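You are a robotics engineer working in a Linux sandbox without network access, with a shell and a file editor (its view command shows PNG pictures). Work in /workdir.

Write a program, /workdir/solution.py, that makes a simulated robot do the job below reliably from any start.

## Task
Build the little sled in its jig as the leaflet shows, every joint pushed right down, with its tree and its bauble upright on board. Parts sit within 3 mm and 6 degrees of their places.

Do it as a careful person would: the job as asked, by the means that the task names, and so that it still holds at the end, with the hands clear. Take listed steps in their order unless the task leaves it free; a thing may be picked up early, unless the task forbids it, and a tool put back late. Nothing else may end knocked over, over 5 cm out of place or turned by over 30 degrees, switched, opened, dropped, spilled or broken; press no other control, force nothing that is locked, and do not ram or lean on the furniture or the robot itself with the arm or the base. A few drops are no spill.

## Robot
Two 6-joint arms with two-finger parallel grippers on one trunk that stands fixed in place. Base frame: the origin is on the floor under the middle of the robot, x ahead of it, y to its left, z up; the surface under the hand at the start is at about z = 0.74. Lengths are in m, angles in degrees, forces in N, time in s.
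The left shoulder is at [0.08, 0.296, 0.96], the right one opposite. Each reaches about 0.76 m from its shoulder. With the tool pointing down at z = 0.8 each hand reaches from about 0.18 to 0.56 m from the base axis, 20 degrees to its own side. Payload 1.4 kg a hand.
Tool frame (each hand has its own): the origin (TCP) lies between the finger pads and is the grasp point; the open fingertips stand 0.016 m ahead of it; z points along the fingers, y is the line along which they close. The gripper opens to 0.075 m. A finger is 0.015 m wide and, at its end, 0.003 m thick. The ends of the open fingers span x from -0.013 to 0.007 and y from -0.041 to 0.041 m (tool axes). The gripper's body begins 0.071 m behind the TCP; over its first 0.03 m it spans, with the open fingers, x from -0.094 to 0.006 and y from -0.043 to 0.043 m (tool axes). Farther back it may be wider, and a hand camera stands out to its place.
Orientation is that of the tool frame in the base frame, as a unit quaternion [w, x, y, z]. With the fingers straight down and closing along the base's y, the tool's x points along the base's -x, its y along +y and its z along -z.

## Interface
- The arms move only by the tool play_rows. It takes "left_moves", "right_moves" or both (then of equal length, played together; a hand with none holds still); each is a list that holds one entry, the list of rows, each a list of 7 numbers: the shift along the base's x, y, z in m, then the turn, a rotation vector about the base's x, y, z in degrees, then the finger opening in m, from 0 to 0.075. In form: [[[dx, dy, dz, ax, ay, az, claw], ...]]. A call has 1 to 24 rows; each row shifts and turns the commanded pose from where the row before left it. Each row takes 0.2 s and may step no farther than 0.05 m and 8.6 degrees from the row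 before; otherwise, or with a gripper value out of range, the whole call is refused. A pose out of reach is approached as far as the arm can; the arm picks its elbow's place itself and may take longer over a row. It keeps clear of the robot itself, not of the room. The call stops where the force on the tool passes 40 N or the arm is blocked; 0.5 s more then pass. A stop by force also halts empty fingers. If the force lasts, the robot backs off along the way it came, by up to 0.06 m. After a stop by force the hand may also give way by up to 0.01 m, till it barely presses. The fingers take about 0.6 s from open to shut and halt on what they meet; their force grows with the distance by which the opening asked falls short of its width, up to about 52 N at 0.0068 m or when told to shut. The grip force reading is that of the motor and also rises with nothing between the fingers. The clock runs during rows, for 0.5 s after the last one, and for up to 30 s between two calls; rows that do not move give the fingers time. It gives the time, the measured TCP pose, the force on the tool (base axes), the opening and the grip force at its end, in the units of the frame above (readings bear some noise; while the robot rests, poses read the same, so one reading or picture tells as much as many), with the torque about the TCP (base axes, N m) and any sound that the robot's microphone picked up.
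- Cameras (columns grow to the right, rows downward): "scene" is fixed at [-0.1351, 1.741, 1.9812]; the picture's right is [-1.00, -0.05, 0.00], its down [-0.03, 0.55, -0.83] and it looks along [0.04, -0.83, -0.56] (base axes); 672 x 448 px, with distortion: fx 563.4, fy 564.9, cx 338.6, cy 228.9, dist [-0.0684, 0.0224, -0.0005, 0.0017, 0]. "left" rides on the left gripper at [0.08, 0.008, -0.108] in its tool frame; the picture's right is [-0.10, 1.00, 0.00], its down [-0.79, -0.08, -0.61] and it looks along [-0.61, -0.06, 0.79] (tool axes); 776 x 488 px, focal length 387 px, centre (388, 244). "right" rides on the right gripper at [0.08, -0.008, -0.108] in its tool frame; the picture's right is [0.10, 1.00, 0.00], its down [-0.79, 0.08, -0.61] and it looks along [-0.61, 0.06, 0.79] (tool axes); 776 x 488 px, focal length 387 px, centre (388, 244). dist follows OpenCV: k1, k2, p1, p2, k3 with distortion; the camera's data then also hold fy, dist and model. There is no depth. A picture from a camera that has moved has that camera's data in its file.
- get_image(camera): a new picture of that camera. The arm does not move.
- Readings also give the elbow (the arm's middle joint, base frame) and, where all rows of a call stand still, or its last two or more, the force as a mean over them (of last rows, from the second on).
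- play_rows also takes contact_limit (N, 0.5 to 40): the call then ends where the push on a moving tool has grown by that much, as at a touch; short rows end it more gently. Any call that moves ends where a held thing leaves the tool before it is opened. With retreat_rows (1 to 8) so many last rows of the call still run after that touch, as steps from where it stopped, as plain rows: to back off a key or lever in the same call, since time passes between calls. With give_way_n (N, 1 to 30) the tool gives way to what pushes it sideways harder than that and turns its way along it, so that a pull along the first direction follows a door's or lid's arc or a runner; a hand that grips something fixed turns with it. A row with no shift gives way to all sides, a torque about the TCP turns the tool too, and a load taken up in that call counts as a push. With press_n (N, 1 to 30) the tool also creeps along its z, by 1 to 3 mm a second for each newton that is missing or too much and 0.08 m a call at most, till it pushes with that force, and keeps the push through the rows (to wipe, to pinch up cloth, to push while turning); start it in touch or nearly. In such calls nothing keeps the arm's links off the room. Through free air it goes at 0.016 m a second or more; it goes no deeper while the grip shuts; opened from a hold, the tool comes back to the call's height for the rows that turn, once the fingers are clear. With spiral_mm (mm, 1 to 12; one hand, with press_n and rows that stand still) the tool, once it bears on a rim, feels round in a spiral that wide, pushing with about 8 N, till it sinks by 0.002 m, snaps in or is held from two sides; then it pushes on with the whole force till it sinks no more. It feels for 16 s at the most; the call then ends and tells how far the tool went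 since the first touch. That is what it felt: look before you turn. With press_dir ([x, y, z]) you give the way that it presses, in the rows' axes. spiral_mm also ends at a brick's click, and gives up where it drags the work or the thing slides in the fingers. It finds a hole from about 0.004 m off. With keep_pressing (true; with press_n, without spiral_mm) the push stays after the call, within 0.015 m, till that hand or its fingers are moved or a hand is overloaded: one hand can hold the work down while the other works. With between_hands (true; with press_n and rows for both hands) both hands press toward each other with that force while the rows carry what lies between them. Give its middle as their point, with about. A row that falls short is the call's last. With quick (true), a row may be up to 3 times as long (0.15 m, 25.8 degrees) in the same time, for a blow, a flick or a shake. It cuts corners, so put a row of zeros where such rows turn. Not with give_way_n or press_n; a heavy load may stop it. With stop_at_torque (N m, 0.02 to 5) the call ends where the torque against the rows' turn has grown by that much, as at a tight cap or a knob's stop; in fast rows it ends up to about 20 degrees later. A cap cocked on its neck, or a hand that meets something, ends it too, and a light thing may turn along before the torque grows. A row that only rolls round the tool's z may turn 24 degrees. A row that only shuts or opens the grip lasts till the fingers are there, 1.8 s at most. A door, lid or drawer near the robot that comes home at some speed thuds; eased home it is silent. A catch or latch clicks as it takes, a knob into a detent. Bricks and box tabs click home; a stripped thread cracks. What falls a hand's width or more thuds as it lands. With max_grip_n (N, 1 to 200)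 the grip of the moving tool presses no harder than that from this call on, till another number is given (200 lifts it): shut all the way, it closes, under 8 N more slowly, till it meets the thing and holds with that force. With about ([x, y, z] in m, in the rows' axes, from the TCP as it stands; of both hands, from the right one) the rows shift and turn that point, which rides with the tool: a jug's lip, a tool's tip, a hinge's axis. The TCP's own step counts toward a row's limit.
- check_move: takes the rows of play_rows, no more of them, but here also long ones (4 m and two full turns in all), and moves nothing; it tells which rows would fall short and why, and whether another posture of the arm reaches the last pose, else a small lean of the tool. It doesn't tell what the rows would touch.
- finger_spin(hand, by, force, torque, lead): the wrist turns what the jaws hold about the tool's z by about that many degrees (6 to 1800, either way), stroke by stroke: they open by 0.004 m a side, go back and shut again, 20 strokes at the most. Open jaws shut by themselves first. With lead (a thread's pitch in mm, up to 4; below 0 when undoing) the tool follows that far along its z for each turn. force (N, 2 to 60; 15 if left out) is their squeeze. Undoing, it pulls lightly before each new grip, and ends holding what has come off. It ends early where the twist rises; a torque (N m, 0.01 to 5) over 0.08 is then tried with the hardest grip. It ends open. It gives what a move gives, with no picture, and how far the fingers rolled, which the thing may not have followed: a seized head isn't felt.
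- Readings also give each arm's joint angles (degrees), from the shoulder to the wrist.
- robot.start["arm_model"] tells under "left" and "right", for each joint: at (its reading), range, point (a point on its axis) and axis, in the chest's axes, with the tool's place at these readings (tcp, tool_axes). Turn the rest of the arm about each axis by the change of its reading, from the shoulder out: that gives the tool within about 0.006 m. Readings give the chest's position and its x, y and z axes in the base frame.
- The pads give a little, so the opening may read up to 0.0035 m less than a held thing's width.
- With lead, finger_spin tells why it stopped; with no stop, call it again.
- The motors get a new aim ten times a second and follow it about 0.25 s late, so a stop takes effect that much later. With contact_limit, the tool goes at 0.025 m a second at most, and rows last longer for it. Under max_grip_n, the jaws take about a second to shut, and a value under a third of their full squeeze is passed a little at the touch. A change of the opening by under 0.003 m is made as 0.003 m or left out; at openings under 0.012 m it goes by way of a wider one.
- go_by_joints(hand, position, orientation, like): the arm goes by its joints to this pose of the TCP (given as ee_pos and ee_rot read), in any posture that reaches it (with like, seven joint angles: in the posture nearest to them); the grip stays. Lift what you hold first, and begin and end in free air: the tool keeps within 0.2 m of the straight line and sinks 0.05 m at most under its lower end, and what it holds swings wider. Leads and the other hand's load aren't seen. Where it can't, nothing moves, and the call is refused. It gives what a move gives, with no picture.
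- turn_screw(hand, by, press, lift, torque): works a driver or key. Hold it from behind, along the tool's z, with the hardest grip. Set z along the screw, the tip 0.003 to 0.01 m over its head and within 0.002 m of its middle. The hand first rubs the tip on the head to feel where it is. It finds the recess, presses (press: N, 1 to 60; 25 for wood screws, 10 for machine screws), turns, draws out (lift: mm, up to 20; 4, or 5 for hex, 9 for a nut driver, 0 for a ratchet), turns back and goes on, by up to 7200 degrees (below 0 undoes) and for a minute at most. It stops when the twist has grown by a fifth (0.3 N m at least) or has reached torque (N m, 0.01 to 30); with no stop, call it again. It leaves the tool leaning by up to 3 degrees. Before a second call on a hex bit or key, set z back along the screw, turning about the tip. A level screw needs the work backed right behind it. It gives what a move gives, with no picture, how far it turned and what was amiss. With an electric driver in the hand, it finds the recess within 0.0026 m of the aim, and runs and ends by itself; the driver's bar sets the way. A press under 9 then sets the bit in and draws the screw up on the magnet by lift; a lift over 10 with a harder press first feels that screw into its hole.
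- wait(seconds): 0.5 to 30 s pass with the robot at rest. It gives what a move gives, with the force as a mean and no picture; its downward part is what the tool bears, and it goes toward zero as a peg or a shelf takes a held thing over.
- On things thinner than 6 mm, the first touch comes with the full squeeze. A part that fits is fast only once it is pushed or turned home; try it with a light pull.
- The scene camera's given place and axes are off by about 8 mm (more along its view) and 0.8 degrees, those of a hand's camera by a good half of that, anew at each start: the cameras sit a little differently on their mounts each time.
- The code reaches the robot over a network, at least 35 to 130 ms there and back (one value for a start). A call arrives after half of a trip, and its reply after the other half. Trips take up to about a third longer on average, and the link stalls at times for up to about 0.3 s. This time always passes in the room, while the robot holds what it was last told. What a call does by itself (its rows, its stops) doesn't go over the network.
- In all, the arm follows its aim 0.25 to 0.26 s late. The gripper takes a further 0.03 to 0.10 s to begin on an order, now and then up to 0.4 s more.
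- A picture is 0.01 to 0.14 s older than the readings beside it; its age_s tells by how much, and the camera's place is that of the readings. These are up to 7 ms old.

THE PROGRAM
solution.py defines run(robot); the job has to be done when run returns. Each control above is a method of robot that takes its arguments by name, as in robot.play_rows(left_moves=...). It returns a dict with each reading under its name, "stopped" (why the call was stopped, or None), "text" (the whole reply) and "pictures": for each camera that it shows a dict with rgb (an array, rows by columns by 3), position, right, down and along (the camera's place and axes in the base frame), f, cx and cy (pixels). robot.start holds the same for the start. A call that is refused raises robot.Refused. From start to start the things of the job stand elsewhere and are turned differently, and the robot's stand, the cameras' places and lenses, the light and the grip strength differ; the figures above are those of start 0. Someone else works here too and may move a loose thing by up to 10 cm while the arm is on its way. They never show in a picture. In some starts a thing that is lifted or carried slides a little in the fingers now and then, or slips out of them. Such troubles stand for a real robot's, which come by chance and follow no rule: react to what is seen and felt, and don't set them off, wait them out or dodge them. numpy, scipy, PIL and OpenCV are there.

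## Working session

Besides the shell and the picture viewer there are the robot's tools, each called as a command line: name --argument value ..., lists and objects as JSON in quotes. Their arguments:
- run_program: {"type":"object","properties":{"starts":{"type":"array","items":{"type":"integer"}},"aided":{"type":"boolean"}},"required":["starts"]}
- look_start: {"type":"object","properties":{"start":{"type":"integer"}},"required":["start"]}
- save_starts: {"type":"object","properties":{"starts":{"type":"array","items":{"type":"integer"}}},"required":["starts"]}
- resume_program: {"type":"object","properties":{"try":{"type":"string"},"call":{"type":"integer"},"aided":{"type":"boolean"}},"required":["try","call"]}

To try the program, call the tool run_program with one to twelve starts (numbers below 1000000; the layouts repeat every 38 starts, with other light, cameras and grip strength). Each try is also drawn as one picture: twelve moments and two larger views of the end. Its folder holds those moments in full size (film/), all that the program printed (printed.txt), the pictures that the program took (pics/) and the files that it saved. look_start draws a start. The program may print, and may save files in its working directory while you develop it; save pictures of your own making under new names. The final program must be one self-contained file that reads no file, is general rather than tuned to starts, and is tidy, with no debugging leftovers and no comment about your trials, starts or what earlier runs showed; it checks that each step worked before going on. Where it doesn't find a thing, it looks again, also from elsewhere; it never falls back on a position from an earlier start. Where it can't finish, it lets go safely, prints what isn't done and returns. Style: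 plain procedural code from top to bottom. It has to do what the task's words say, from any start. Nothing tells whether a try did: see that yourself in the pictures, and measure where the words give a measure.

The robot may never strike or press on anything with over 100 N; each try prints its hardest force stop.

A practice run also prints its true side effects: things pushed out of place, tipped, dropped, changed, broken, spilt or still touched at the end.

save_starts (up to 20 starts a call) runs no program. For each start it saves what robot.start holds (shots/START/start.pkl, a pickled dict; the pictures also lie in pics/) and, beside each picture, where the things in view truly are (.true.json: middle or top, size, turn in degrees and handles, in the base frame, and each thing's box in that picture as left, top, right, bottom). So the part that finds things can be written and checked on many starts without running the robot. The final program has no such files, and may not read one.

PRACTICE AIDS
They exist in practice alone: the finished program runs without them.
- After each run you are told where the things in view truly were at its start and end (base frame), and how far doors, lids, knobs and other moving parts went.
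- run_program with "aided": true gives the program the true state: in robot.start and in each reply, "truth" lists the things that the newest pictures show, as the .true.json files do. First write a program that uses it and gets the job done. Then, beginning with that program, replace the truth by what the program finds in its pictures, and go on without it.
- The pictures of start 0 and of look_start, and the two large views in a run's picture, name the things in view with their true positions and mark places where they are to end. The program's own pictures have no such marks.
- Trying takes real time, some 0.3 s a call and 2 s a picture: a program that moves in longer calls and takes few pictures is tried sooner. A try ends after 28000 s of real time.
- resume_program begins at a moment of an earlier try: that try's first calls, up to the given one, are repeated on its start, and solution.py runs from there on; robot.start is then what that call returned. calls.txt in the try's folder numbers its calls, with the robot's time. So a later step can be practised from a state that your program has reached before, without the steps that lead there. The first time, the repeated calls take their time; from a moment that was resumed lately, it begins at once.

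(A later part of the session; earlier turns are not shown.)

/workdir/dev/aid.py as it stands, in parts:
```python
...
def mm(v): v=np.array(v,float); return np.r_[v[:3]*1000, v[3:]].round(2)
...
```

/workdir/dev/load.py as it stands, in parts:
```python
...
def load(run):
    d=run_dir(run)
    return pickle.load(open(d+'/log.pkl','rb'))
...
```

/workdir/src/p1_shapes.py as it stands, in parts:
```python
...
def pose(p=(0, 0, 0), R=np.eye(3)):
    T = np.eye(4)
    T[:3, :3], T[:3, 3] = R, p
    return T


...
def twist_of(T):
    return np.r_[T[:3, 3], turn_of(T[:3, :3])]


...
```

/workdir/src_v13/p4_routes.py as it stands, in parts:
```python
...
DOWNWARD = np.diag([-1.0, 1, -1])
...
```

View /tmp/v.jpg

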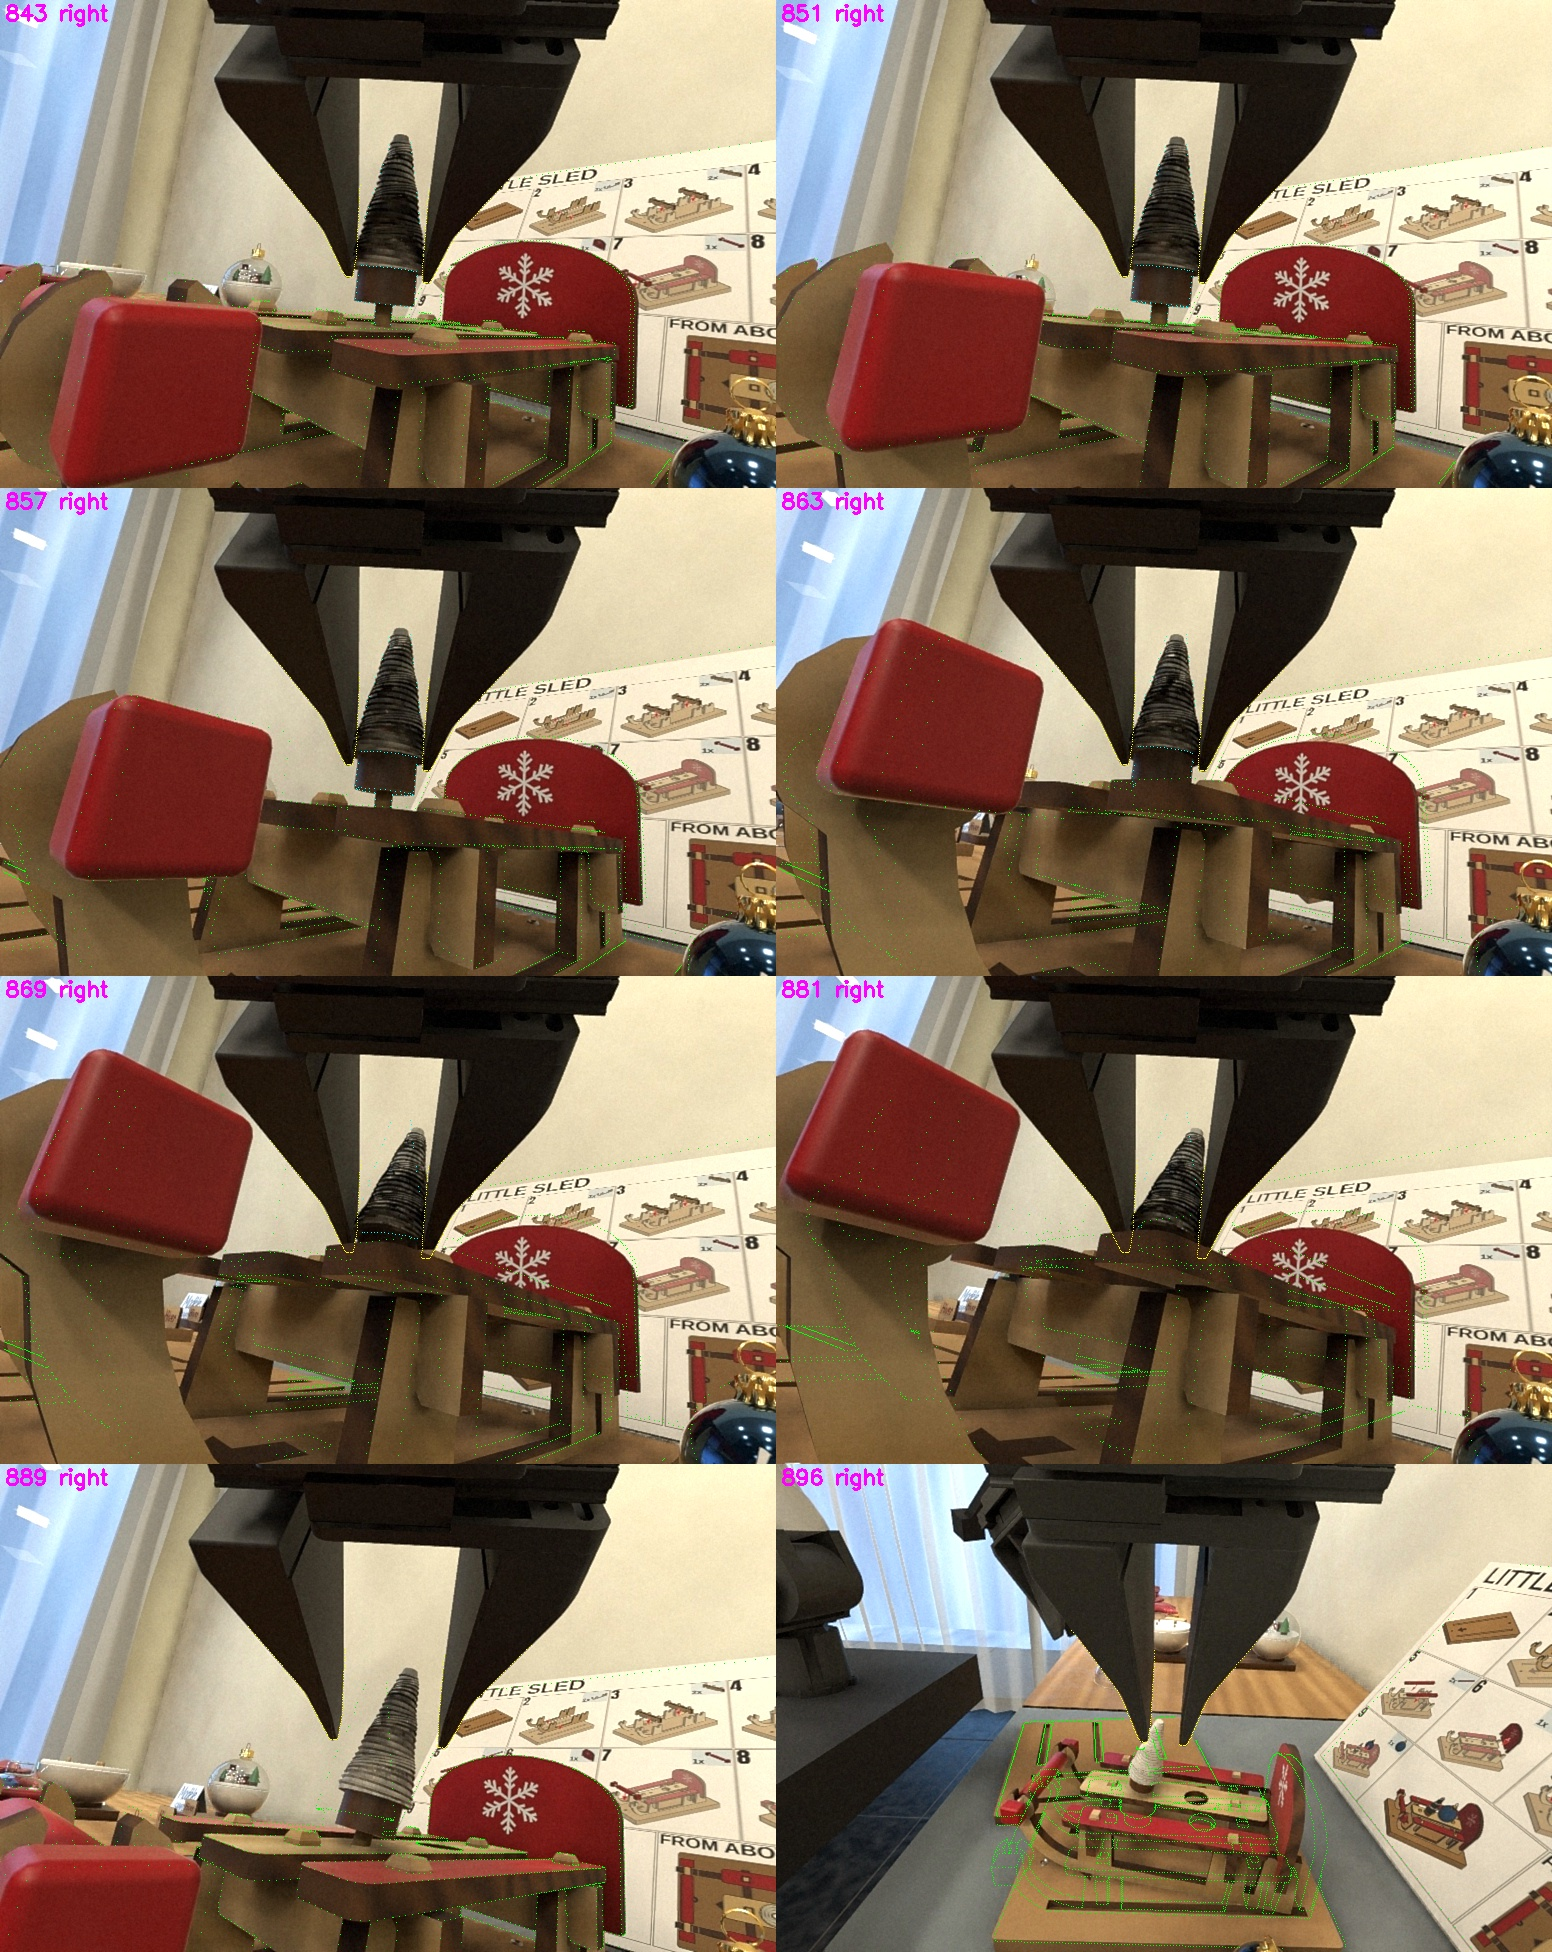

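```bash
cd /workdir; cat dev/load.py; cat src/p3_arms.py
```

```text
import glob,pickle,sys,time
for f in sorted(glob.glob('/workdir/src/p*.py')): exec(compile(open(f).read(),f,'exec'))
exec(compile(open('/workdir/dev/aid.py').read(),'aid','exec'))
SHAPES.update(make_shapes())
def load(run):
    d=run_dir(run)
    return pickle.load(open(d+'/log.pkl','rb'))
def restore(L,i):
    "state at the i-th picture"
    k=[j for j,e in enumerate(L) if e['call']=='view'][i]; s=L[k-2]
    ARMS.clear(); ARMS.update({h:dict(a) for h,a in s['arms'].items()}); STATE['base']=s['base']; THINGS.clear()
    for n,t in s['things'].items(): THINGS[n]={**t,'shape':SHAPES[t['kind']]}
    STATE.update(s.get('state',{})); v=dict(L[k]['view']); v.update({'rgb':cv2.imdecode(L[k]['jpg'],1)} if 'jpg' in L[k] else {}); v.update(softened(v['rgb'])); mask_fingers(v); return v

def restore_snap(L,n=None):
    "state at the last snapshot before call n"
    if n: L=L[:[i for i,e in enumerate(L) if e.get('n')==n+1][0]]
    s=[e for e in L if e['call']=='snap'][-1]
    ARMS.clear(); ARMS.update({h:dict(a) for h,a in s['arms'].items()}); STATE['base']=s['base']; THINGS.clear()
    for k,t in s['things'].items(): THINGS[k]={**t,'shape':SHAPES[t['kind']]}
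    STATE.update(s.get('state',{}))

# ---------------------------------------------------------------- the arms
# Joints: turn, shoulder, elbow, wrist pitch, wrist side, roll. An arm's readings miss the true grip
# by a "bias" that a Kalman filter learns from the pictures: a shift of the shoulder, a twist of the
# tool, joint offsets, sag under gravity and a passing error in each joint.

SHOULDERS = {"left": np.array([0.06, 0.3, 0.96]), "right": np.array([0.06, -0.3, 0.96])}
LINKS = np.array([(0, 0, 0), (0.02, 0, 0), (0, 0, 0.264), (0.245, 0, 0.06), (0.074, 0, 0), (0, 0, 0)])
JOINT_AXES = np.eye(3)[[2, 1, 1, 1, 2, 0]]
JOINT_SIGNS = {"left": (-1, 1, 1, 1, 1, -1), "right": (1, 1, 1, 1, -1, 1)}
TOOL = pose((0.1663, 0, -0.044), turn(y=90))
LIMITS = np.array([(-140, 140), (-88, 118), (-62, 85), (-88, 88), (-88, 88), (-118, 118)])
STIFFNESS, FLEX, SLACK = np.array([80, 80, 80, 10, 10, 10]), 0.075, np.array([0.15, 0.35, 0.25, 0.2, 0.2, 0.25])
SHIFT, TWIST, OFFSET, SAG, PASSING = slice(0, 3), slice(3, 9), slice(9, 15), slice(15, 21), slice(21, 27)
BIAS_SD = np.r_[[0.008] * 3, [0.005] * 3, [2.0] * 3, 1.5, [1.0] * 5, [0.3] * 6, [0.15] * 3, [0.3] * 3]


def joint_frames(hand, q):
    frames = [pose(SHOULDERS[hand])]
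    for link, R in zip(LINKS, Rotation.from_rotvec(JOINT_AXES * q[:, None], degrees=True).as_matrix()):
        frames.append(frames[-1] @ pose(link, R))
    return np.array(frames[1:] + [frames[-1] @ TOOL])


def joints_for(hand, T):
    """Joint angles for tool poses in the base frame, and how many degrees the tightest joint has left."""
    W = T @ inv(TOOL)
    x, y, z = np.moveaxis(W[..., :3, 3] - SHOULDERS[hand], -1, 0)
    yaw = np.arctan2(y, x)
    c, s = np.cos(yaw)[..., None], np.sin(yaw)[..., None]
    ahead, aside = c * W[..., 0, :3] + s * W[..., 1, :3], c * W[..., 1, :3] - s * W[..., 0, :3]
    pitch = np.arctan2(-W[..., 2, 0], ahead[..., 0])
    out, up = np.hypot(x, y) - LINKS[1, 0] - LINKS[4, 0] * np.cos(pitch), z + LINKS[4, 0] * np.sin(pitch)
    upper, fore = norm(LINKS[2:4])
    bend = np.arccos(((out ** 2 + up ** 2 - upper ** 2 - fore ** 2) / (2 * upper * fore)).clip(-1, 1))
    shoulder = np.arctan2(out, up) - np.arctan2(fore * np.sin(bend), upper + fore * np.cos(bend))
    elbow = bend - np.arctan2(LINKS[3, 0], LINKS[3, 2])
    q = np.degrees(np.stack([yaw, shoulder, elbow, pitch - shoulder - elbow, np.arcsin(aside[..., 0].clip(-1, 1)),
                             np.arctan2(-aside[..., 2], aside[..., 1])], -1))
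    return q, np.minimum(q - LIMITS[:, 0], LIMITS[:, 1] - q).min(-1)


def joint_errors(hand, q, bias):
    frames = joint_frames(hand, q)
    masses = ((2, 1.0, frames[2, :3, 3]), (3, 0.8, frames[3, :3, 3]), (6, 0.8, apply(frames[5], (0.06, 0, 0))))
    load = [sum(mass * np.cross(p - frames[i, :3, 3], -9.8 * UP) @ frames[i, :3, :3] @ JOINT_AXES[i]
                for last, mass, p in masses if i < last) for i in range(6)]
    return bias[OFFSET] + bias[SAG] * load + bias[PASSING]


def true_pose(hand, q, bias):
    T = joint_frames(hand, q + joint_errors(hand, q, bias))[-1]
    return STATE["base"] @ shifted(T, bias[SHIFT]) @ twist(bias[TWIST])


def rough_joints(hand, T):
    """Joints and their margin for world poses of the grip, with the joint errors of the present posture."""
    arm = ARMS[hand]
    q, margin = joints_for(hand, pose(-arm["bias"][SHIFT]) @ inv(STATE["base"]) @ T @ inv(twist(arm["bias"][TWIST])))
    q = q - joint_errors(hand, arm["joints"], arm["bias"])
    return q, np.minimum(margin, np.minimum(q - LIMITS[:, 0], LIMITS[:, 1] - q).min(-1))


def posture_for(hand, T):
    """What the joints read when the grip is at the world pose T."""
    arm, q = ARMS[hand], rough_joints(hand, T)[0]
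    return q + joint_errors(hand, arm["joints"], arm["bias"]) - joint_errors(hand, q, arm["bias"])


def reading_for(hand, T):
    return joint_frames(hand, posture_for(hand, T))[-1]


def bias_rows(hand, q):
    bias = ARMS[hand]["bias"]
    back = inv(true_pose(hand, q, bias))
    return np.array([twist_of(back @ true_pose(hand, q, bias + step)) / step.max() for step in np.diag(BIAS_SD) / 20]).T


def learn(view):
    """Takes the fitted pose of a view's hand into its arm's bias."""
    hand, arm = view["hand"], ARMS[view["hand"]]
    J = bias_rows(hand, view["joints"])
    prior = J @ arm["covariance"] @ J.T
    gain = arm["covariance"] @ J.T @ inv(prior)
    for _ in range(2):
        arm["bias"] = arm["bias"] + gain @ twist_of(inv(true_pose(hand, view["joints"], arm["bias"])) @ view["T"])
    arm["covariance"] = arm["covariance"] - gain @ (prior - view["covariance"]) @ gain.T
    arm["T"] = true_pose(hand, arm["joints"], arm["bias"])


def forget(hand, q_before, q):
    """The passing errors fade as the arm moves."""
    arm, kept = ARMS[hand], np.ones(len(BIAS_SD))
    kept[PASSING] = np.exp(-(norm(q - q_before) + 0.3) / 20)
    arm["bias"] = arm["bias"] * kept
    arm["covariance"] = arm["covariance"] * np.outer(kept, kept) + np.diag((1 - kept ** 2) * BIAS_SD ** 2)


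def read_pose(hand, reply):
    q = (np.delete(reply[hand + "_joint angles"], 2) - (0, 0, 90, 0, 90, 0)) * JOINT_SIGNS[hand]
    return pose(reply[hand + "_ee_pos"], joint_frames(hand, q)[-1, :3, :3])


def take_readings(reply):
    """A loaded joint bends beyond its motor, by a share of what that motor lags behind its command."""
    for hand, arm in ARMS.items():
        read = read_pose(hand, reply)
        q = (1 + FLEX) * joints_for(hand, read)[0] - FLEX * joints_for(hand, arm["aim"])[0]
        forget(hand, arm.get("joints", q), q)
        arm.update(read=read, joints=q, T=true_pose(hand, q, arm["bias"]), width=reply[hand + "_width"],
                   squeeze=reply[hand + "_finger_force"],
                   force=STATE["base"][:3, :3] @ reply.get(hand + "_mean force", reply[hand + "_contact_force"]))


def set_up(robot):
    SHAPES.update(make_shapes())
    STATE.update(robot=robot, base=pose(-TABLE * UP), built={})
    for hand in HANDS:
        ARMS[hand] = {"bias": np.zeros(len(BIAS_SD)), "covariance": np.diag(BIAS_SD ** 2), "claw": OPEN,
                      "aim": read_pose(hand, robot.start), "holds": None, "adrift": False}
    take_readings(robot.start)
    for hand, arm in ARMS.items():
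        picture = robot.start["pictures"][hand]
        axes = Rotation.from_matrix(np.array([picture[key] for key in ("right", "down", "along")]).T).as_matrix()
        arm["camera"] = inv(arm["read"]) @ pose(picture["position"], axes)


def expect(view):
    """Puts a view where its arm's readings and bias say that it was taken."""
    arm, J = ARMS[view["hand"]], bias_rows(view["hand"], view["joints"])
    view["T"] = true_pose(view["hand"], view["joints"], arm["bias"])
    view["prior"] = view["covariance"] = J @ arm["covariance"] @ J.T
    return view


def look(hand):
    return expect(make_view(hand, STATE["robot"].get_image(camera=hand)["pictures"][hand]))


# ---------------------------------------------------------------- moving

TABLE, OPEN = 0.74, 0.075


def play(hand, aims, claw=None, rest=0, stride=0.045, swing=8.0, **options):
    """Takes the commanded pose (base frame) through the aims. Returns why it fell short, if it did."""
    arm, rows, last = ARMS[hand], [], ARMS[hand]["aim"]
    arm["claw"] = arm["claw"] if claw is None else float(np.clip(claw, 0, OPEN))
    for aim in aims:
        step, last = gap(last, aim), aim
        count = int(max(norm(step[:3]) / stride, norm(step[3:]) / swing)) + 1
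        rows += [[*step / count, arm["claw"]]] * count
    rows = np.array(rows + [[0] * 6 + [arm["claw"]]] * rest)
    for some in np.split(rows, range(24, len(rows), 24)):
        reply = STATE["robot"].play_rows(**{hand + "_moves": [some.tolist()]}, **options)
        short = re.search(r"out of reach.*row (\d+):.*short by ([\d.]+) m", reply["text"])
        if short:
            some, arm["adrift"] = some[:int(short[1])], True
            some[-1] *= max(1 - float(short[2]) / max(norm(some[-1, :3]), 1e-6), 0)
        for row in some:
            arm["aim"] = pose(arm["aim"][:3, 3] + row[:3], turn(*row[3:6]) @ arm["aim"][:3, :3])
        if reply["stopped"]:
            arm["aim"], arm["adrift"] = read_pose(hand, reply), True
        take_readings(reply)
        if reply["stopped"] or short:
            return reply["stopped"] or "out of reach"
    return None


def glide(hand, T, **options):
    return play(hand, [reading_for(hand, T)], **options)


def resync(hand):
    """In free air the command leads each joint by no more than its friction."""
    arm = ARMS[hand]
    q = joints_for(hand, arm["read"])[0]
    arm.update(aim=joint_frames(hand, q + (joints_for(hand, arm["aim"])[0] - q).clip(-SLACK, SLACK))[-1], adrift=False)


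def swing_through(hand, postures):
    """Moves the joints evenly from posture to posture, pausing at each."""
    start, aims = joints_for(hand, ARMS[hand]["aim"])[0], []
    for end in postures:
        steps = np.linspace(start, end, int(abs(end - start).max() / 5) + 2)
        aims += [joint_frames(hand, q)[-1] for q in (*steps[1:], end)]
        start = end
    stopped = play(hand, aims)
    if not stopped:
        resync(hand)
    return stopped


def nudge(hand, T):
    """Moves the command by what the grip still lacks of T, without letting it run far ahead of a hand that is
    held up. The shoulder moves in jerks, so it is left alone where the other joints can make up for it."""
    arm = ARMS[hand]
    frames, miss = joint_frames(hand, arm["joints"]), posture_for(hand, T) - arm["joints"]
    axes = np.einsum("ijk,ik->ij", frames[:6, :3, :3], JOINT_AXES)
    J = (np.c_[np.radians(np.cross(axes, frames[6, :3, 3] - frames[:6, :3, 3])), axes] / spread(0.3, 0.5, 0.8)).T
    step = np.linalg.lstsq(J * (1, 0, 1, 1, 1, 1), J @ miss, rcond=None)[0]
    step = miss if norm(J @ (step - miss)) > 1.2 else 0.85 * step
    lead = joints_for(hand, arm["aim"])[0] - arm["joints"]
    lead *= min(0.014 / max(norm(gap(frames[-1], arm["aim"])[:3]), 1e-6), 1)
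    return play(hand, [joint_frames(hand, arm["joints"] + lead + step)[-1]], rest=1, stride=0.015)


def wander(hand, T):
    """By how much the grip's height strays from move to move at T: the straighter the arm, the more."""
    return MM / np.sin(np.radians(np.clip(rough_joints(hand, T)[0][2] + 76, 18, 90)))


def miss_of(hand, T):
    """How far the grip is from T; its height and its turn count less."""
    return norm(gap(ARMS[hand]["T"], T) * (1, 1, 0.6 * MM / wander(hand, T), 0.5 * MM, 0.5 * MM, 0.5 * MM))


def settle(hand, T, within=0.8 * MM, tries=7):
    """Glides to T and works off what the joints' friction leaves, more easily content with each try."""
    for i in range(tries):
        if miss_of(hand, T) < within * (1 + 0.2 * i):
            break
        chance = 2 * (wander(hand, T) - MM)
        stopped = nudge(hand, shifted(T, 0.6 * UP * np.clip(ARMS[hand]["T"][2, 3] - T[2, 3], -chance, chance)))
        if stopped:
            return stopped
    return None


def loaded_aim(hand, T, force, point):
    """The command under which the arm, held at T, bears on a point with a force (both in the world frame)."""
    bias, q = ARMS[hand]["bias"], posture_for(hand, T)
    frames = STATE["base"] @ pose(bias[SHIFT]) @ joint_frames(hand, q + joint_errors(hand, q, bias))[:6]
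    torque = (np.cross(point - frames[:, :3, 3], force) * np.einsum("ijk,ik->ij", frames[:, :3, :3], JOINT_AXES)).sum(1)
    return joint_frames(hand, q + np.degrees(torque / STIFFNESS) * (1 + FLEX))[-1]


def relax(hand):
    """Takes the load off an arm that bears on something."""
    arm = ARMS[hand]
    play(hand, [arm["read"]], stride=0.012, rest=3)
    for _ in range(4):
        if arm["adrift"] and norm(arm["force"]) > 6:
            eased = loaded_aim(hand, arm["T"], 0.7 * arm["force"], arm["T"][:3, 3])
            play(hand, [eased @ inv(arm["read"]) @ arm["aim"]], stride=0.012, rest=3)
```

```bash
cd /workdir; cat src/p4_routes.py src/p5_grasps.py
```

```text
# ---------------------------------------------------------------- keeping clear

TRUNK = np.array([[(-0.3, -0.42, 0), (0.172, 0.42, 0.858)], [(-0.3, -0.08, 0), (0, 0.08, 2)]])
ARM_GAP, PATH_GAP = 0.065, 0.025


def moved_balls(T, balls):
    """Balls (centre, radius) carried by one pose or by a stack of poses."""
    centres = balls[:, :3] @ np.swapaxes(T[..., :3, :3], -1, -2) + T[..., None, :3, 3]
    return np.concatenate([centres, np.broadcast_to(balls[:, 3:], (*centres.shape[:-1], 1))], -1)


def shape_balls(shape, T):
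    balls = np.c_[shape["point"][::5], np.full(len(shape["point"][::5]), MM)]
    return moved_balls(T, np.r_[balls, [[0, 0, 0, shape["ball"]]]] if "ball" in shape else balls)


def hand_balls(hand):
    """The gripper with what it holds, in the grip's frame."""
    arm = ARMS[hand]
    balls, held = gripper_balls(max(arm["width"], arm["claw"])), THINGS.get(arm["holds"])
    return np.r_[balls, shape_balls(held["shape"], held["in_hand"])] if held else balls


def link_balls(hand, q):
    """The shoulder's foot and the upper arm (9 balls), then the forearm."""
    frames = joint_frames(hand, q)
    shoulder, elbow, wrist = frames[1:4, :3, 3]
    centres = np.r_[np.linspace(shoulder - (0.01, 0, 0.1), shoulder, 3), np.linspace(shoulder, elbow, 6),
                    np.linspace(apply(frames[2], (0, 0, 0.06)), wrist, 6)]
    return moved_balls(STATE["base"], np.c_[centres, np.full(15, 0.045)])


def arm_balls(hand, q=None):
    q = ARMS[hand]["joints"] if q is None else q
    return np.r_[link_balls(hand, q), moved_balls(true_pose(hand, q, ARMS[hand]["bias"]), hand_balls(hand))]


def ball_gap(first, second):
    return (cdist(first[:, :3], second[:, :3]) - first[:, 3:] - second[:, 3]).min()


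def clearance(balls, names=None, table=True):
    """Least distance of each set of balls from the table, the trunk and the things that stand about."""
    P = balls[..., :3].reshape(-1, 3)
    in_base = apply(inv(STATE["base"]), P)
    distance = np.min([P[:, 2] + (not table), *[norm(in_base - in_base.clip(*box)) for box in TRUNK]], 0)
    for name in THINGS if names is None else names:
        if not THINGS[name]["hand"]:
            distance = np.minimum(distance, distance_to(THINGS[name]["shape"], THINGS[name]["T"], P, 0.075))
    return (distance.reshape(balls.shape[:-1]) - balls[..., 3]).min(-1)


def path_is_clear(hand, postures, others, caution):
    """Whether an even swing through the postures keeps off the room, the arm itself and the given balls."""
    steps = np.concatenate([np.linspace(a, b, int(abs(b - a).max() / 2.5) + 2) for a, b in zip(postures, postures[1:])])
    carried, bias = hand_balls(hand), ARMS[hand]["bias"]
    links = np.array([link_balls(hand, q) for q in steps])
    hands = moved_balls(np.array([true_pose(hand, q, bias) for q in steps]), carried)
    room = clearance(np.concatenate([links[:, 9:], hands], 1))
    way = np.r_[0, np.cumsum(norm(np.diff(hands[:, 0, :3], axis=0)))]
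    need = np.minimum(room[0] + 0.15 * way, room[-1] + 0.15 * (way[-1] - way)).clip(0, PATH_GAP) * caution - 2 * MM
    if (room < np.minimum(need, room[0] - 2 * MM + 0.05 * way)).any():
        return False
    for limit, gaps in ((0.005, [ball_gap(a[:9], b[::3]) for a, b in zip(links, hands)]),
                        (ARM_GAP, [ball_gap(np.r_[a, b[::3]], others) for a, b in zip(links, hands)])):
        if min(gaps) < min(limit, gaps[0] - MM, max(gaps[-1] - MM, limit - 0.01)):
            return False
    return True


def raised(hand, T, lift):
    """The posture for T lifted by so much. Where that is out of reach, the hand falls short or the wrist gives way."""
    q = posture_for(hand, shifted(T, UP * lift))
    q += max(LIMITS[2, 0] + 5 - q[2], 0) * np.array([0, -0.49, 1, -0.51, 0, 0])
    return q.clip(LIMITS[:, 0] + 2, LIMITS[:, 1] - 2)


def route(hand, T, others):
    """Postures that take the hand to T without touching anything, or None."""
    arm, dice = ARMS[hand], np.random.default_rng(0)
    start, end = arm["joints"], posture_for(hand, T)
    if ball_gap(arm_balls(hand, end), others) < ARM_GAP - 0.012:
        return None
    ways = [[]]
    for height in (0.12, 0.17, 0.22, 0.28):
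        ways.append([raised(hand, pose_, height - pose_[2, 3]) for pose_ in (arm["T"], T) if pose_[2, 3] < height])
    for _ in range(25):
        way = ways[dice.integers(2, 5)]
        via = (start + end) / 2 + dice.normal(0, 12, 6) + (0, -25, 10, 0, 0, 0)
        ways.append(way[:1] + [via.clip(LIMITS[:, 0] + 5, LIMITS[:, 1] - 5)] + way[1:])
    for caution, some in ((1, ways[:5]), (0.7, ways), (0.35, ways[:12])):
        for way in some:
            if path_is_clear(hand, [start, *way, end], others, caution):
                return [*way, end]
    return None


def parking_pose(hand):
    side = 1 if hand == "left" else -1
    return STATE["base"] @ pose((0.3, 0.42 * side, 1.0), turn(z=25 * side) @ turn(y=-10) @ DOWNWARD)


def draw_back(hand):
    """Moves a hand that has come too near the other arm straight away from it, if there is room."""
    mine, others = arm_balls(hand), arm_balls(other_than(hand))
    nearness = np.exp(-(cdist(mine[:, :3], others[:, :3]) - mine[:, 3:] - others[:, 3]) / 0.015)
    way = unit(nearness.sum(1) @ mine[:, :3] - nearness.sum(0) @ others[:, :3])
    T = shifted(ARMS[hand]["T"], 0.04 * unit(np.r_[way[:2], max(way[2], 0)]))
    if clearance(moved_balls(T, hand_balls(hand))) > 0.005:
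        glide(hand, T)


def travel(hand, T, may_park=True):
    """Brings the hand to T through free air; the other hand makes room if need be."""
    arm, other = ARMS[hand], other_than(hand)
    for _ in range(3):
        if arm["adrift"]:
            resync(hand)
        way = route(hand, T, arm_balls(other))
        stopped = swing_through(hand, way) if way else "no way"
        if not stopped or arm["holds"] and not holding(hand):
            return not stopped
        if way or not may_park: note("travel", hand, stopped)
        if arm["adrift"]:
            resync(hand)
            draw_back(hand)
        if may_park:
            may_park = False
            travel(other, parking_pose(other), False)
        elif not way:
            break
    return False


# ---------------------------------------------------------------- places to look from

DOWNWARD = np.diag([-1.0, 1, -1])


def viewpoint(hand, target, bearing, dip, distance):
    """The grip's pose from which its camera has the target in the free half of its picture."""
    sight = turn(z=bearing) @ turn(y=dip)[:, 0]
    R = turn(z=bearing) @ turn(y=dip - 71.4) @ DOWNWARD
    return pose(target - sight * distance - R @ ARMS[hand]["camera"][:3, 3], R)


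def viewpoints(hand, target, bearing, dip, others):
    """Clear poses that show the target, nearest first to the wanted bearing and dip."""
    wishes = [(abs(turned) / 25 + abs(tilted) / 12 + abs(distance - 0.33) / 0.06, bearing + turned, dip + tilted, distance)
              for turned in range(-90, 91, 15) for tilted in (0, 10, 20, 30) for distance in (0.28, 0.33, 0.39, 0.46)]
    poses = np.array([viewpoint(hand, target, *wish[1:]) for wish in sorted(wishes)])
    postures, margins = rough_joints(hand, poses)
    for T, q in zip(poses[margins > 4], postures[margins > 4]):
        balls = arm_balls(hand, q)
        if clearance(balls[9:]) > PATH_GAP and ball_gap(balls, others) > ARM_GAP + 0.01 and ball_gap(balls[:9], balls[15:]) > 0.01:
            yield T

# ---------------------------------------------------------------- choosing grasps
# A pinch is a point of a part, the axis along which the fingers close on it, the width there and a cost.

X, Y = np.eye(3)[:2]
PINCHES = {
    "runner": [((POST, 0, 34), Y, 8, 0), ((-POST, 0, 34), Y, 8, 2), ((-POST, 0, 43), X, 26, 3), ((BACK_POST - 18.5, 0, 43), X, 62.2, 4)],
    "bearer": [((0, 0, 15), X, 8, 0), ((0, 0, 27), Y, 8, 2)],
    "wide slat": [((0, 0, 3), Y, 32, 0)],
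    "narrow slat": [((0, 0, 3), Y, 20, 0)],
    "backrest": [((0, 0, 64), X, 8, 0), ((0, 35, 55), X, 8, 2), ((0, -35, 55), X, 8, 2)],
    "tow bar": [((0, 0, 0), turn(y=a) @ X, 13.2, 0) for a in (0, -15, 15)],
    "tree": [((0, 0, 28), Y, 28, 0)],
    "bauble": [((0, 0, 0), Y, 45, 0)],
}
# These hold well enough to carry a part, but not to push it home.
WEAK_PINCHES = {
    "bearer": [((0, y, 15), X, 8, 2) for y in (-24, 24)] + [((0, y, 11), UP, 22, 2) for y in (-21, 21)]
    + [((x, y, 30), Y, 8, 3 + abs(y) / 20) for x in (-3, 3) for y in (-PEG, 0, PEG)],
    "wide slat": [((x, 0, 3), Y, 32, 2) for x in (-30, 30)],
    "narrow slat": [((x, 0, 3), Y, 20, 2) for x in (-30, 30)],
    "tow bar": [((0, y, 0), turn(y=a) @ X, 13.2, 1 + abs(y) / 24) for y in (-24, 0, 24) for a in (0, -18, 18, -33, 33, 45)]
    + [((0, y, 8), Y, 12, 4) for y in (-52, 52)] + [((0, y, 0), X, 15.8, 3) for y in (-52, 52)],
}
FLIP = turn(z=180)
SPINS = [turn(z=a) for a in range(0, 360, 10)]
SYMMETRIES = {
    "runner": [turn()], "backrest": [turn()], "bearer": [turn(), FLIP], "tree": SPINS, "bauble": SPINS,
    "wide slat": [turn(), turn(x=180)], "narrow slat": [turn(), FLIP, turn(x=180), turn(y=180)],
    "tow bar": [turn(y=a) @ R for a in (0, 90, 180, 270) for R in (turn(), FLIP)],
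}
# How a part can rest on the table: the height of its origin, its turn and the cost of leaving it so.
RESTS = {
    "runner": [(4, turn(x=90), 0), (4, turn(x=-90), 0), (0, turn(), 3)],
    "bearer": [(0, turn(), 0), (4, turn(y=90), 1), (4, turn(y=-90), 1)],
    "wide slat": [(0, turn(), 0)], "narrow slat": [(0, turn(), 0)], "tow bar": [(7.9, turn(), 0)],
    "backrest": [(4, turn(y=90), 0), (4, turn(y=-90), 0), (0, turn(), 4)],
    "tree": [(18.1, turn(y=101.5), 0), (0, turn(), 12)],
    "bauble": [(BALL, turn(), 12)],
}
CLAW_ROOM, HOVER, MOVE_COST = 0.012, 0.045, 8


def batches(poses):
    return np.array_split(poses, len(poses) // 600 + 1)


def fits_around(kind, grasps, width):
    """At which of the grasps only the fingers' pads touch the part."""
    balls = moved_balls(grasps, gripper_balls(width + 2 * MM))
    distance = distance_to(SHAPES[kind], np.eye(4), balls[..., :3].reshape(-1, 3), 0.04)
    return (distance.reshape(balls.shape[:2]) > balls[..., 3]).all(1)


def grasps_of(kind):
    """All grasps of a kind of part: the grip's poses in the part's frame, the widths, the costs, and which are weak."""
    if "grasps" not in SHAPES[kind]:
        poses, facts = [], []
        for weak, pinches in enumerate((PINCHES[kind], WEAK_PINCHES.get(kind, ()))):
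            for (point, axis, width, cost), angle, side, (beyond, shallow) in product(pinches, range(0, 360, 5), (1, -1), BITES):
                ahead = turn(*axis * angle) @ np.cross(axis, X if axis[1] else Y)
                R = np.c_[np.cross(side * axis, ahead), side * axis, ahead]
                poses.append(pose(np.array(point) * MM + ahead * (beyond - 16) * MM, R))
                facts.append((width * MM, cost + shallow, weak))
        poses, facts, fits = np.array(poses), np.array(facts), np.zeros(len(poses), bool)
        for width in set(facts[:, 0]):
            k = facts[:, 0] == width
            fits[k] = np.concatenate([fits_around(kind, some, width) for some in batches(poses[k])])
        SHAPES[kind]["grasps"] = poses[fits], *facts[fits].T
    return SHAPES[kind]["grasps"]


BITES = ((10, 0), (6, 0.4), (2, 1.2), (0, 3))


def twins(kind, T):
    """The poses in which a part looks just as it does at T."""
    middle = pose(UP * 3 * MM * ("slat" in kind))
    if SYMMETRIES[kind] is SPINS and abs(T[2, 2]) < 0.97:
        T = T @ pose(R=turn(z=heading(T[2, :2])))
    return np.array([T @ middle @ pose(R=R) @ inv(middle) for R in SYMMETRIES[kind]])


def nearest_twin(kind, T, other):
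    poses = twins(kind, T)
    return poses[np.argmax(np.einsum("nij,ij->n", poses[:, :3, :3], other[:3, :3]))]


def way_out(G):
    """The direction in which open fingers leave a grasp: upward, square to their closing axis."""
    return unit(UP - G[..., :3, 1] * G[..., 2:3, 1])


def finger_room(grips, width, obstacles):
    """How much room fingers, opened for a width, have at each of the grips and on their way out of it.
    Where they close along a slope, the lower one may scoop along the table."""
    balls = moved_balls(grips, gripper_balls(width))
    room, out = (balls[..., 2] - balls[..., 3]).min(-1) + MM, np.c_[way_out(grips), np.zeros(len(grips))]
    balls = moved_balls(grips, gripper_balls(min(width + CLAW_ROOM, OPEN)))
    for lift in (0, 0.012, 0.028) if obstacles else ():
        left = room > MM
        room[left] = np.minimum(room[left], clearance(balls[left] + out[left, None] * lift, obstacles, False))
    return room


def posture_costs(hand, grips):
    """The cost of working at each of the grips: it grows near the joints' limits and with the arm's stretch."""
    q, margin = rough_joints(hand, grips)
    margin = np.minimum(margin, rough_joints(hand, grips + pose(UP * 0.025) - pose())[1])
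    return np.where(margin > 2.5, 8 / margin.clip(1) + ((-36 - q[:, 2]).clip(0) / 10) ** 2, np.inf)


def grasp_costs(kind, choices, obstacles):
    """For each hand and grasp of a part at any of the choices (pose, cost): the cost, infinite where it
    won't do, and the part's pose."""
    grasps, widths = grasps_of(kind)[:2]
    places = np.concatenate([twins(kind, T) for T, _ in choices])
    G = places[:, None] @ grasps
    slope, lean = np.degrees(np.arcsin(abs(G[..., 2, 1]).clip(0, 1))), np.degrees(np.arccos((-G[..., 2, 2]).clip(-1, 1)))
    costs = np.full((2, *lean.shape), np.inf)
    k = (slope < (50 if kind == "tow bar" else 20)) & (lean < 85)
    for h, hand in enumerate(HANDS):
        costs[h][k] = posture_costs(hand, G[k]) + (lean[k] / 32) ** 2 + (slope[k] / 15) ** 2
    for width in set(widths):
        k = np.isfinite(costs).any(0) & (widths == width)
        room = np.concatenate([finger_room(some, width, obstacles) for some in batches(G[k])])
        costs[:, k] += np.where(room > MM, 2 * MM / room.clip(MM), np.inf)
    costs += np.repeat([cost for _, cost in choices], len(SYMMETRIES[kind]))[:, None]
    return costs.min(1).ravel(), places[costs.argmin(1).ravel()]


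def tipped(name):
    """A part's pose and, for a standing plate, those to which leaning fingers may tip it as they shut, with costs."""
    kind, T = THINGS[name]["kind"], THINGS[name]["T"]
    most = 0 if kind not in ("bearer", "backrest") or T[2, 2] < 0.95 or T[2, 3] > 0.01 else 10 if T[2, 3] > 2 * MM else 15
    return [(T @ pose(R=turn(y=a)), 0.35 * abs(a)) for a in range(-most, most + 1, 5)]


def resting_places(name):
    """Poses in which the part could be left to take a new grasp, with costs: on free stretches of the table,
    and for the bauble, which would roll there, in its rack."""
    kind, others = THINGS[name]["kind"], [n for n in THINGS if n != name]
    spots = free_spots(others, norm(np.subtract(*bounds_of(SHAPES[kind]))) / 2 + 0.025)
    rests = [(pose((*spot[:2], height * MM), turn(z=yaw) @ R) @ pose(-middle_of(kind) * (R.T @ UP == 0)), cost)
             for spot in spots for height, R, cost in RESTS[kind] for yaw in range(0, 360, 360 if kind == "bauble" else 20)]
    outlines = np.array([apply(T, SHAPES[kind]["point"][::12]) * (1, 1, 0) for T, _ in rests])
    rooms = table_room(outlines.reshape(-1, 3), others).reshape(len(rests), -1).min(1) if rests else ()
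    rests = [(T, cost + 0.02 / room) for (T, cost), room in zip(rests, rooms) if room > 0.015]
    if kind == "bauble" and "ornament rack" in THINGS:
        rests += [(pose(seats_of(kind)[0, :3, 3], turn(z=yaw) @ turn(y=tilt)), 0)
                  for tilt in (0, 20, 40, 60, 80) for yaw in range(0, 360, 20 if tilt else 360)]
    return rests


def middle_of(kind):
    return np.mean(bounds_of(SHAPES[kind]), 0)


def grasp_cost(name, without=None):
    """The cost of the easiest grasp of a part as it lies."""
    kind, others = THINGS[name]["kind"], [n for n in THINGS if n not in (name, without)]
    return (grasp_costs(kind, tipped(name), others)[0] + np.tile(grasps_of(kind)[2], 2)).min()


def cheapest_way(start, table, stay, end, base):
    """The cheapest way over one or two rests, from the costs of each grasp at the start, at each rest and at the end.
    Returns its cost and the numbers of its rests."""
    onward = (table + end).min(1) + stay
    last = np.argsort(onward)[:30]
    links = [(table + (table[r] + base)).min(1) + onward[r] + stay for r in last]
    totals = (table + (start + base)).min(1) + np.array([onward, *links])
    i, first = np.unravel_index(totals.argmin(), totals.shape)
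    return totals[i, first], [first, last[i - 1]] if i else [first]


def plan_move(name, goals, dislike, final=None):
    """The next move toward one of the goals (pose, cost): hand, grasp, the part's pose before and after, and
    whether that is the goal. Unless this is laid down, the part is first set down elsewhere where that serves better."""
    kind, others = THINGS[name]["kind"], [n for n in THINGS if n != name]
    grasps, widths, base, weak = grasps_of(kind)
    base = np.tile(base, 2) + dislike
    (start, start_place), (end, end_place) = (grasp_costs(kind, choices, others) for choices in (tipped(name), goals))
    end += base + 30 * np.tile(weak, 2)
    best = int(np.argmin(start + end))
    total, place, direct = np.inf if final is False else (start + end)[best], end_place[best], True
    rests = resting_places(name) if total > start.min() + end.min() + MOVE_COST + 2 and not final else []
    table, checked = np.array([grasp_costs(kind, [(T, 0)], ())[0] for T, _ in rests]), {}
    for _ in range(40 if rests else 0):
        cost, way = cheapest_way(start, table, np.array([cost for _, cost in rests]) + MOVE_COST, end, base)
        if cost < total and way[0] in checked and way[-1] in checked:
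            best = int(np.argmin(start + base + table[way[0]]))
            total, place, direct = cost, checked[way[0]][best], False
        if cost >= total:
            break
        for r in set(way) - set(checked):
            table[r], checked[r] = grasp_costs(kind, [(rests[r][0], 0)], others)
    if not np.isfinite(total):
        return None
    g, origin = best % len(grasps), nearest_twin(kind, THINGS[name]["T"], start_place[best])
    return {"hand": HANDS[best // len(grasps)], "grasp": grasps[g], "width": widths[g], "from": origin,
            "lean": inv(origin) @ start_place[best], "to": place, "final": direct, "cost": total}
```

```bash
cd /workdir; cat > /tmp/d.py <<'E'
exec(open('/workdir/dev/load.py').read())
L=load((55,171))
for i,e in enumerate(L):
    if 835<=e.get('n',0)<=896 and e['call']!='get_image':
        r=e['r']; kw=e['kw']; h='right' if 'right_moves' in kw else 'left'
        s=[x for x in L[i:] if x['call']=='snap'][0]
        a=s['arms']['right']
        print(e['n'],h,len(kw.get(h+'_moves',[[]])[0]),'pos',(np.array(r['right_ee_pos'])*1000).round(1),'q',np.round(np.delete(r['right_joint angles'],2),1),'F',np.round(r['right_contact_force'],1),'w',r['right_width'],r['stopped'], 'T',mm(twist_of(a['T']@pose(R=DOWNWARD))).round(1))
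E
python3 /tmp/d.py; grep -n "def gripper_balls" -A32 src/p1_shapes.py
```

```text
836 right 2 pos [369.  195.  869.4] q [ 63.1  40.1 102.9 -29.5 110.6  10.2] F [-0.3 -0.6  1. ] w 0.0259 None T [-35.4  -5.1  99.4  20.7 -59.2  37. ]
837 right 2 pos [369.3 194.8 869.6] q [ 63.   40.1 102.9 -29.5 110.7  10.3] F [ 0.2  0.  -0.1] w 0.0259 None T [-35.4  -5.1  99.4  20.7 -59.2  37. ]
838 right 2 pos [369.1 194.8 868.9] q [ 63.1  40.3 102.9 -29.6 110.7  10.3] F [ 0.  -0.6 -0.1] w 0.0259 None T [-35.4  -5.1  99.4  20.7 -59.2  37. ]
841 right 10 pos [369.5 192.  863.4] q [ 62.8  40.6 103.7 -30.6 110.1   9.9] F [ 0.4 -0.3  3. ] w 0.0259 None T [-35.2  -7.5  94.7  20.8 -59.1  37.4]
846 right 2 pos [369.6 191.8 862.6] q [ 62.8  40.8 104.5 -32.3 110.4   9.8] F [-1.7 -0.9  5.6] w 0.026 None T [-35.   -7.3  94.1  21.  -59.8  37.1]
849 right 2 pos [368.6 192.1 862.1] q [ 63.   41.  105.2 -34.3 110.5   9.8] F [-2.4 -3.1  6.2] w 0.026 None T [-35.8  -6.2  94.   21.9 -60.7  36.8]
852 right 2 pos [367.8 191.3 861.4] q [ 63.1  41.1 106.6 -37.1 110.6   9.4] F [-0.8 -0.4  5.5] w 0.026 None T [-36.4  -6.1  93.8  22.6 -61.9  36.7]
855 right 2 pos [366.9 191.  859.9] q [ 63.2  41.5 107.3 -39.1 110.9   9.4] F [-0.9 -0.7  7.2] w 0.026 None T [-37.   -5.4  93.3  23.2 -62.9  36.2]
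858 right 3 pos [366.9 191.3 856.4] q [ 63.4  42.3 107.6 -40.7 111.5   8.9] F [-1.6 -0.9  9.4] w 0.026 None T [-36.7  -3.9  91.1  23.1 -63.8  36.2]
861 right 3 pos [364.6 189.6 852.7] q [ 63.5  42.6 108.8 -42.8 111.2   8.6] F [-2.1  3.2 11.4] w 0.026 None T [-39.   -3.9  89.4  24.  -64.4  36.4]
864 right 2 pos [365.7 188.5 851.5] q [ 63.4  42.9 109.2 -44.1 111.2   8.2] F [-4.7  2.7 12. ] w 0.026 None T [-38.7  -4.2  87.9  24.3 -64.9  36.6]
867 right 2 pos [368.2 187.1 848.9] q [ 63.2  43.4 108.9 -44.1 111.8   8.1] F [-5.4  2.  11.8] w 0.0256 None T [-36.6  -5.6  85.1  23.5 -65.   36.3]
870 right 2 pos [367.7 187.5 848.6] q [ 63.4  43.7 109.1 -44.9 112.1   8. ] F [-4.3  0.1 13.2] w 0.0256 None T [-36.6  -5.3  85.1  23.5 -65.4  36.2]
873 right 3 pos [366.2 187.8 846. ] q [ 63.5  43.9 109.  -44.7 112.    8.2] F [-6.  -1.  16.9] w 0.0255 None T [-37.8  -4.   84.6  23.8 -65.4  36.1]
876 right 3 pos [365.2 185.8 840.7] q [ 63.6  44.1 109.1 -43.8 112.1   7.6] F [-11.    0.1  21. ] w 0.0255 None T [-39.8  -4.6  81.3  23.1 -64.8  37.2]
879 right 3 pos [364.7 185.1 837.5] q [ 63.5  44.3 108.8 -43.1 111.9   7.6] F [-11.5   1.2  21.5] w 0.0255 None T [-40.7  -4.5  79.6  23.1 -64.5  37.4]
882 right 21 pos [370.2 188.  856.7] q [ 63.3  43.1 109.4 -46.2 112.2   7. ] F [-1.8 -4.   5. ] w 0.0255 None T [-36.8 -11.4 112.8  21.5 -64.8  37. ]
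883 right 4 pos [369.9 187.1 848.5] q [ 63.3  43.9 109.  -45.6 112.3   7.2] F [-0.7 -0.3  1.8] w 0.0375 None T [-36.8 -11.4 112.8  21.5 -64.8  37. ]
884 right 2 pos [369.  186.6 849.3] q [ 63.3  43.6 109.  -44.6 112.3   7.4] F [-1.2 -0.3  0.8] w 0.0375 None T [-36.8 -11.4 112.8  21.5 -64.8  37. ]
885 right 5 pos [368.3 186.6 885.2] q [ 63.5  37.9 108.5 -38.7 112.6   7.3] F [ 2.   2.8 -0.8] w 0.0375 None T [-36.8 -11.4 112.8  21.5 -64.8  37. ]
890 left 1 pos [369.3 185.7 884.9] q [ 63.4  38.  108.5 -38.7 112.6   7.3] F [ 0.1 -0.6 -0.9] w 0.0375 None T [ -18.7 -122.1  219.2   21.3  -23.6   83. ]
891 right 24 pos [ 303.7 -428.2  998.7] q [-27.3  -4.7 104.3  64.1  90.1  -2.5] F [ 1.7 -1.1  0.9] w 0.0375 None T [ -18.7 -122.1  219.2   21.3  -23.6   83. ]
892 left 6 pos [ 303.7 -428.4  998.7] q [-27.3  -4.7 104.3  64.   90.1  -2.5] F [ 0.6 -0.4  0.3] w 0.0375 None T [ -18.7 -122.1  219.2   21.3  -23.6   83. ]
893 right 1 pos [ 303.3 -428.1  998.6] q [-27.3  -4.7 104.3  64.2  90.1  -2.5] F [ 0.6 -0.5  0.4] w 0.0116 None T [ -18.7 -122.1  219.2   21.3  -23.6   83. ]
894 right 18 pos [397.9  80.7 973.8] q [ 45.6  33.4  66.2  49.8  72.7 -35.7] F [ 0.6 -0.2  0.4] w 0.0116 None T [ -18.7 -122.1  219.2   21.3  -23.6   83. ]
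```

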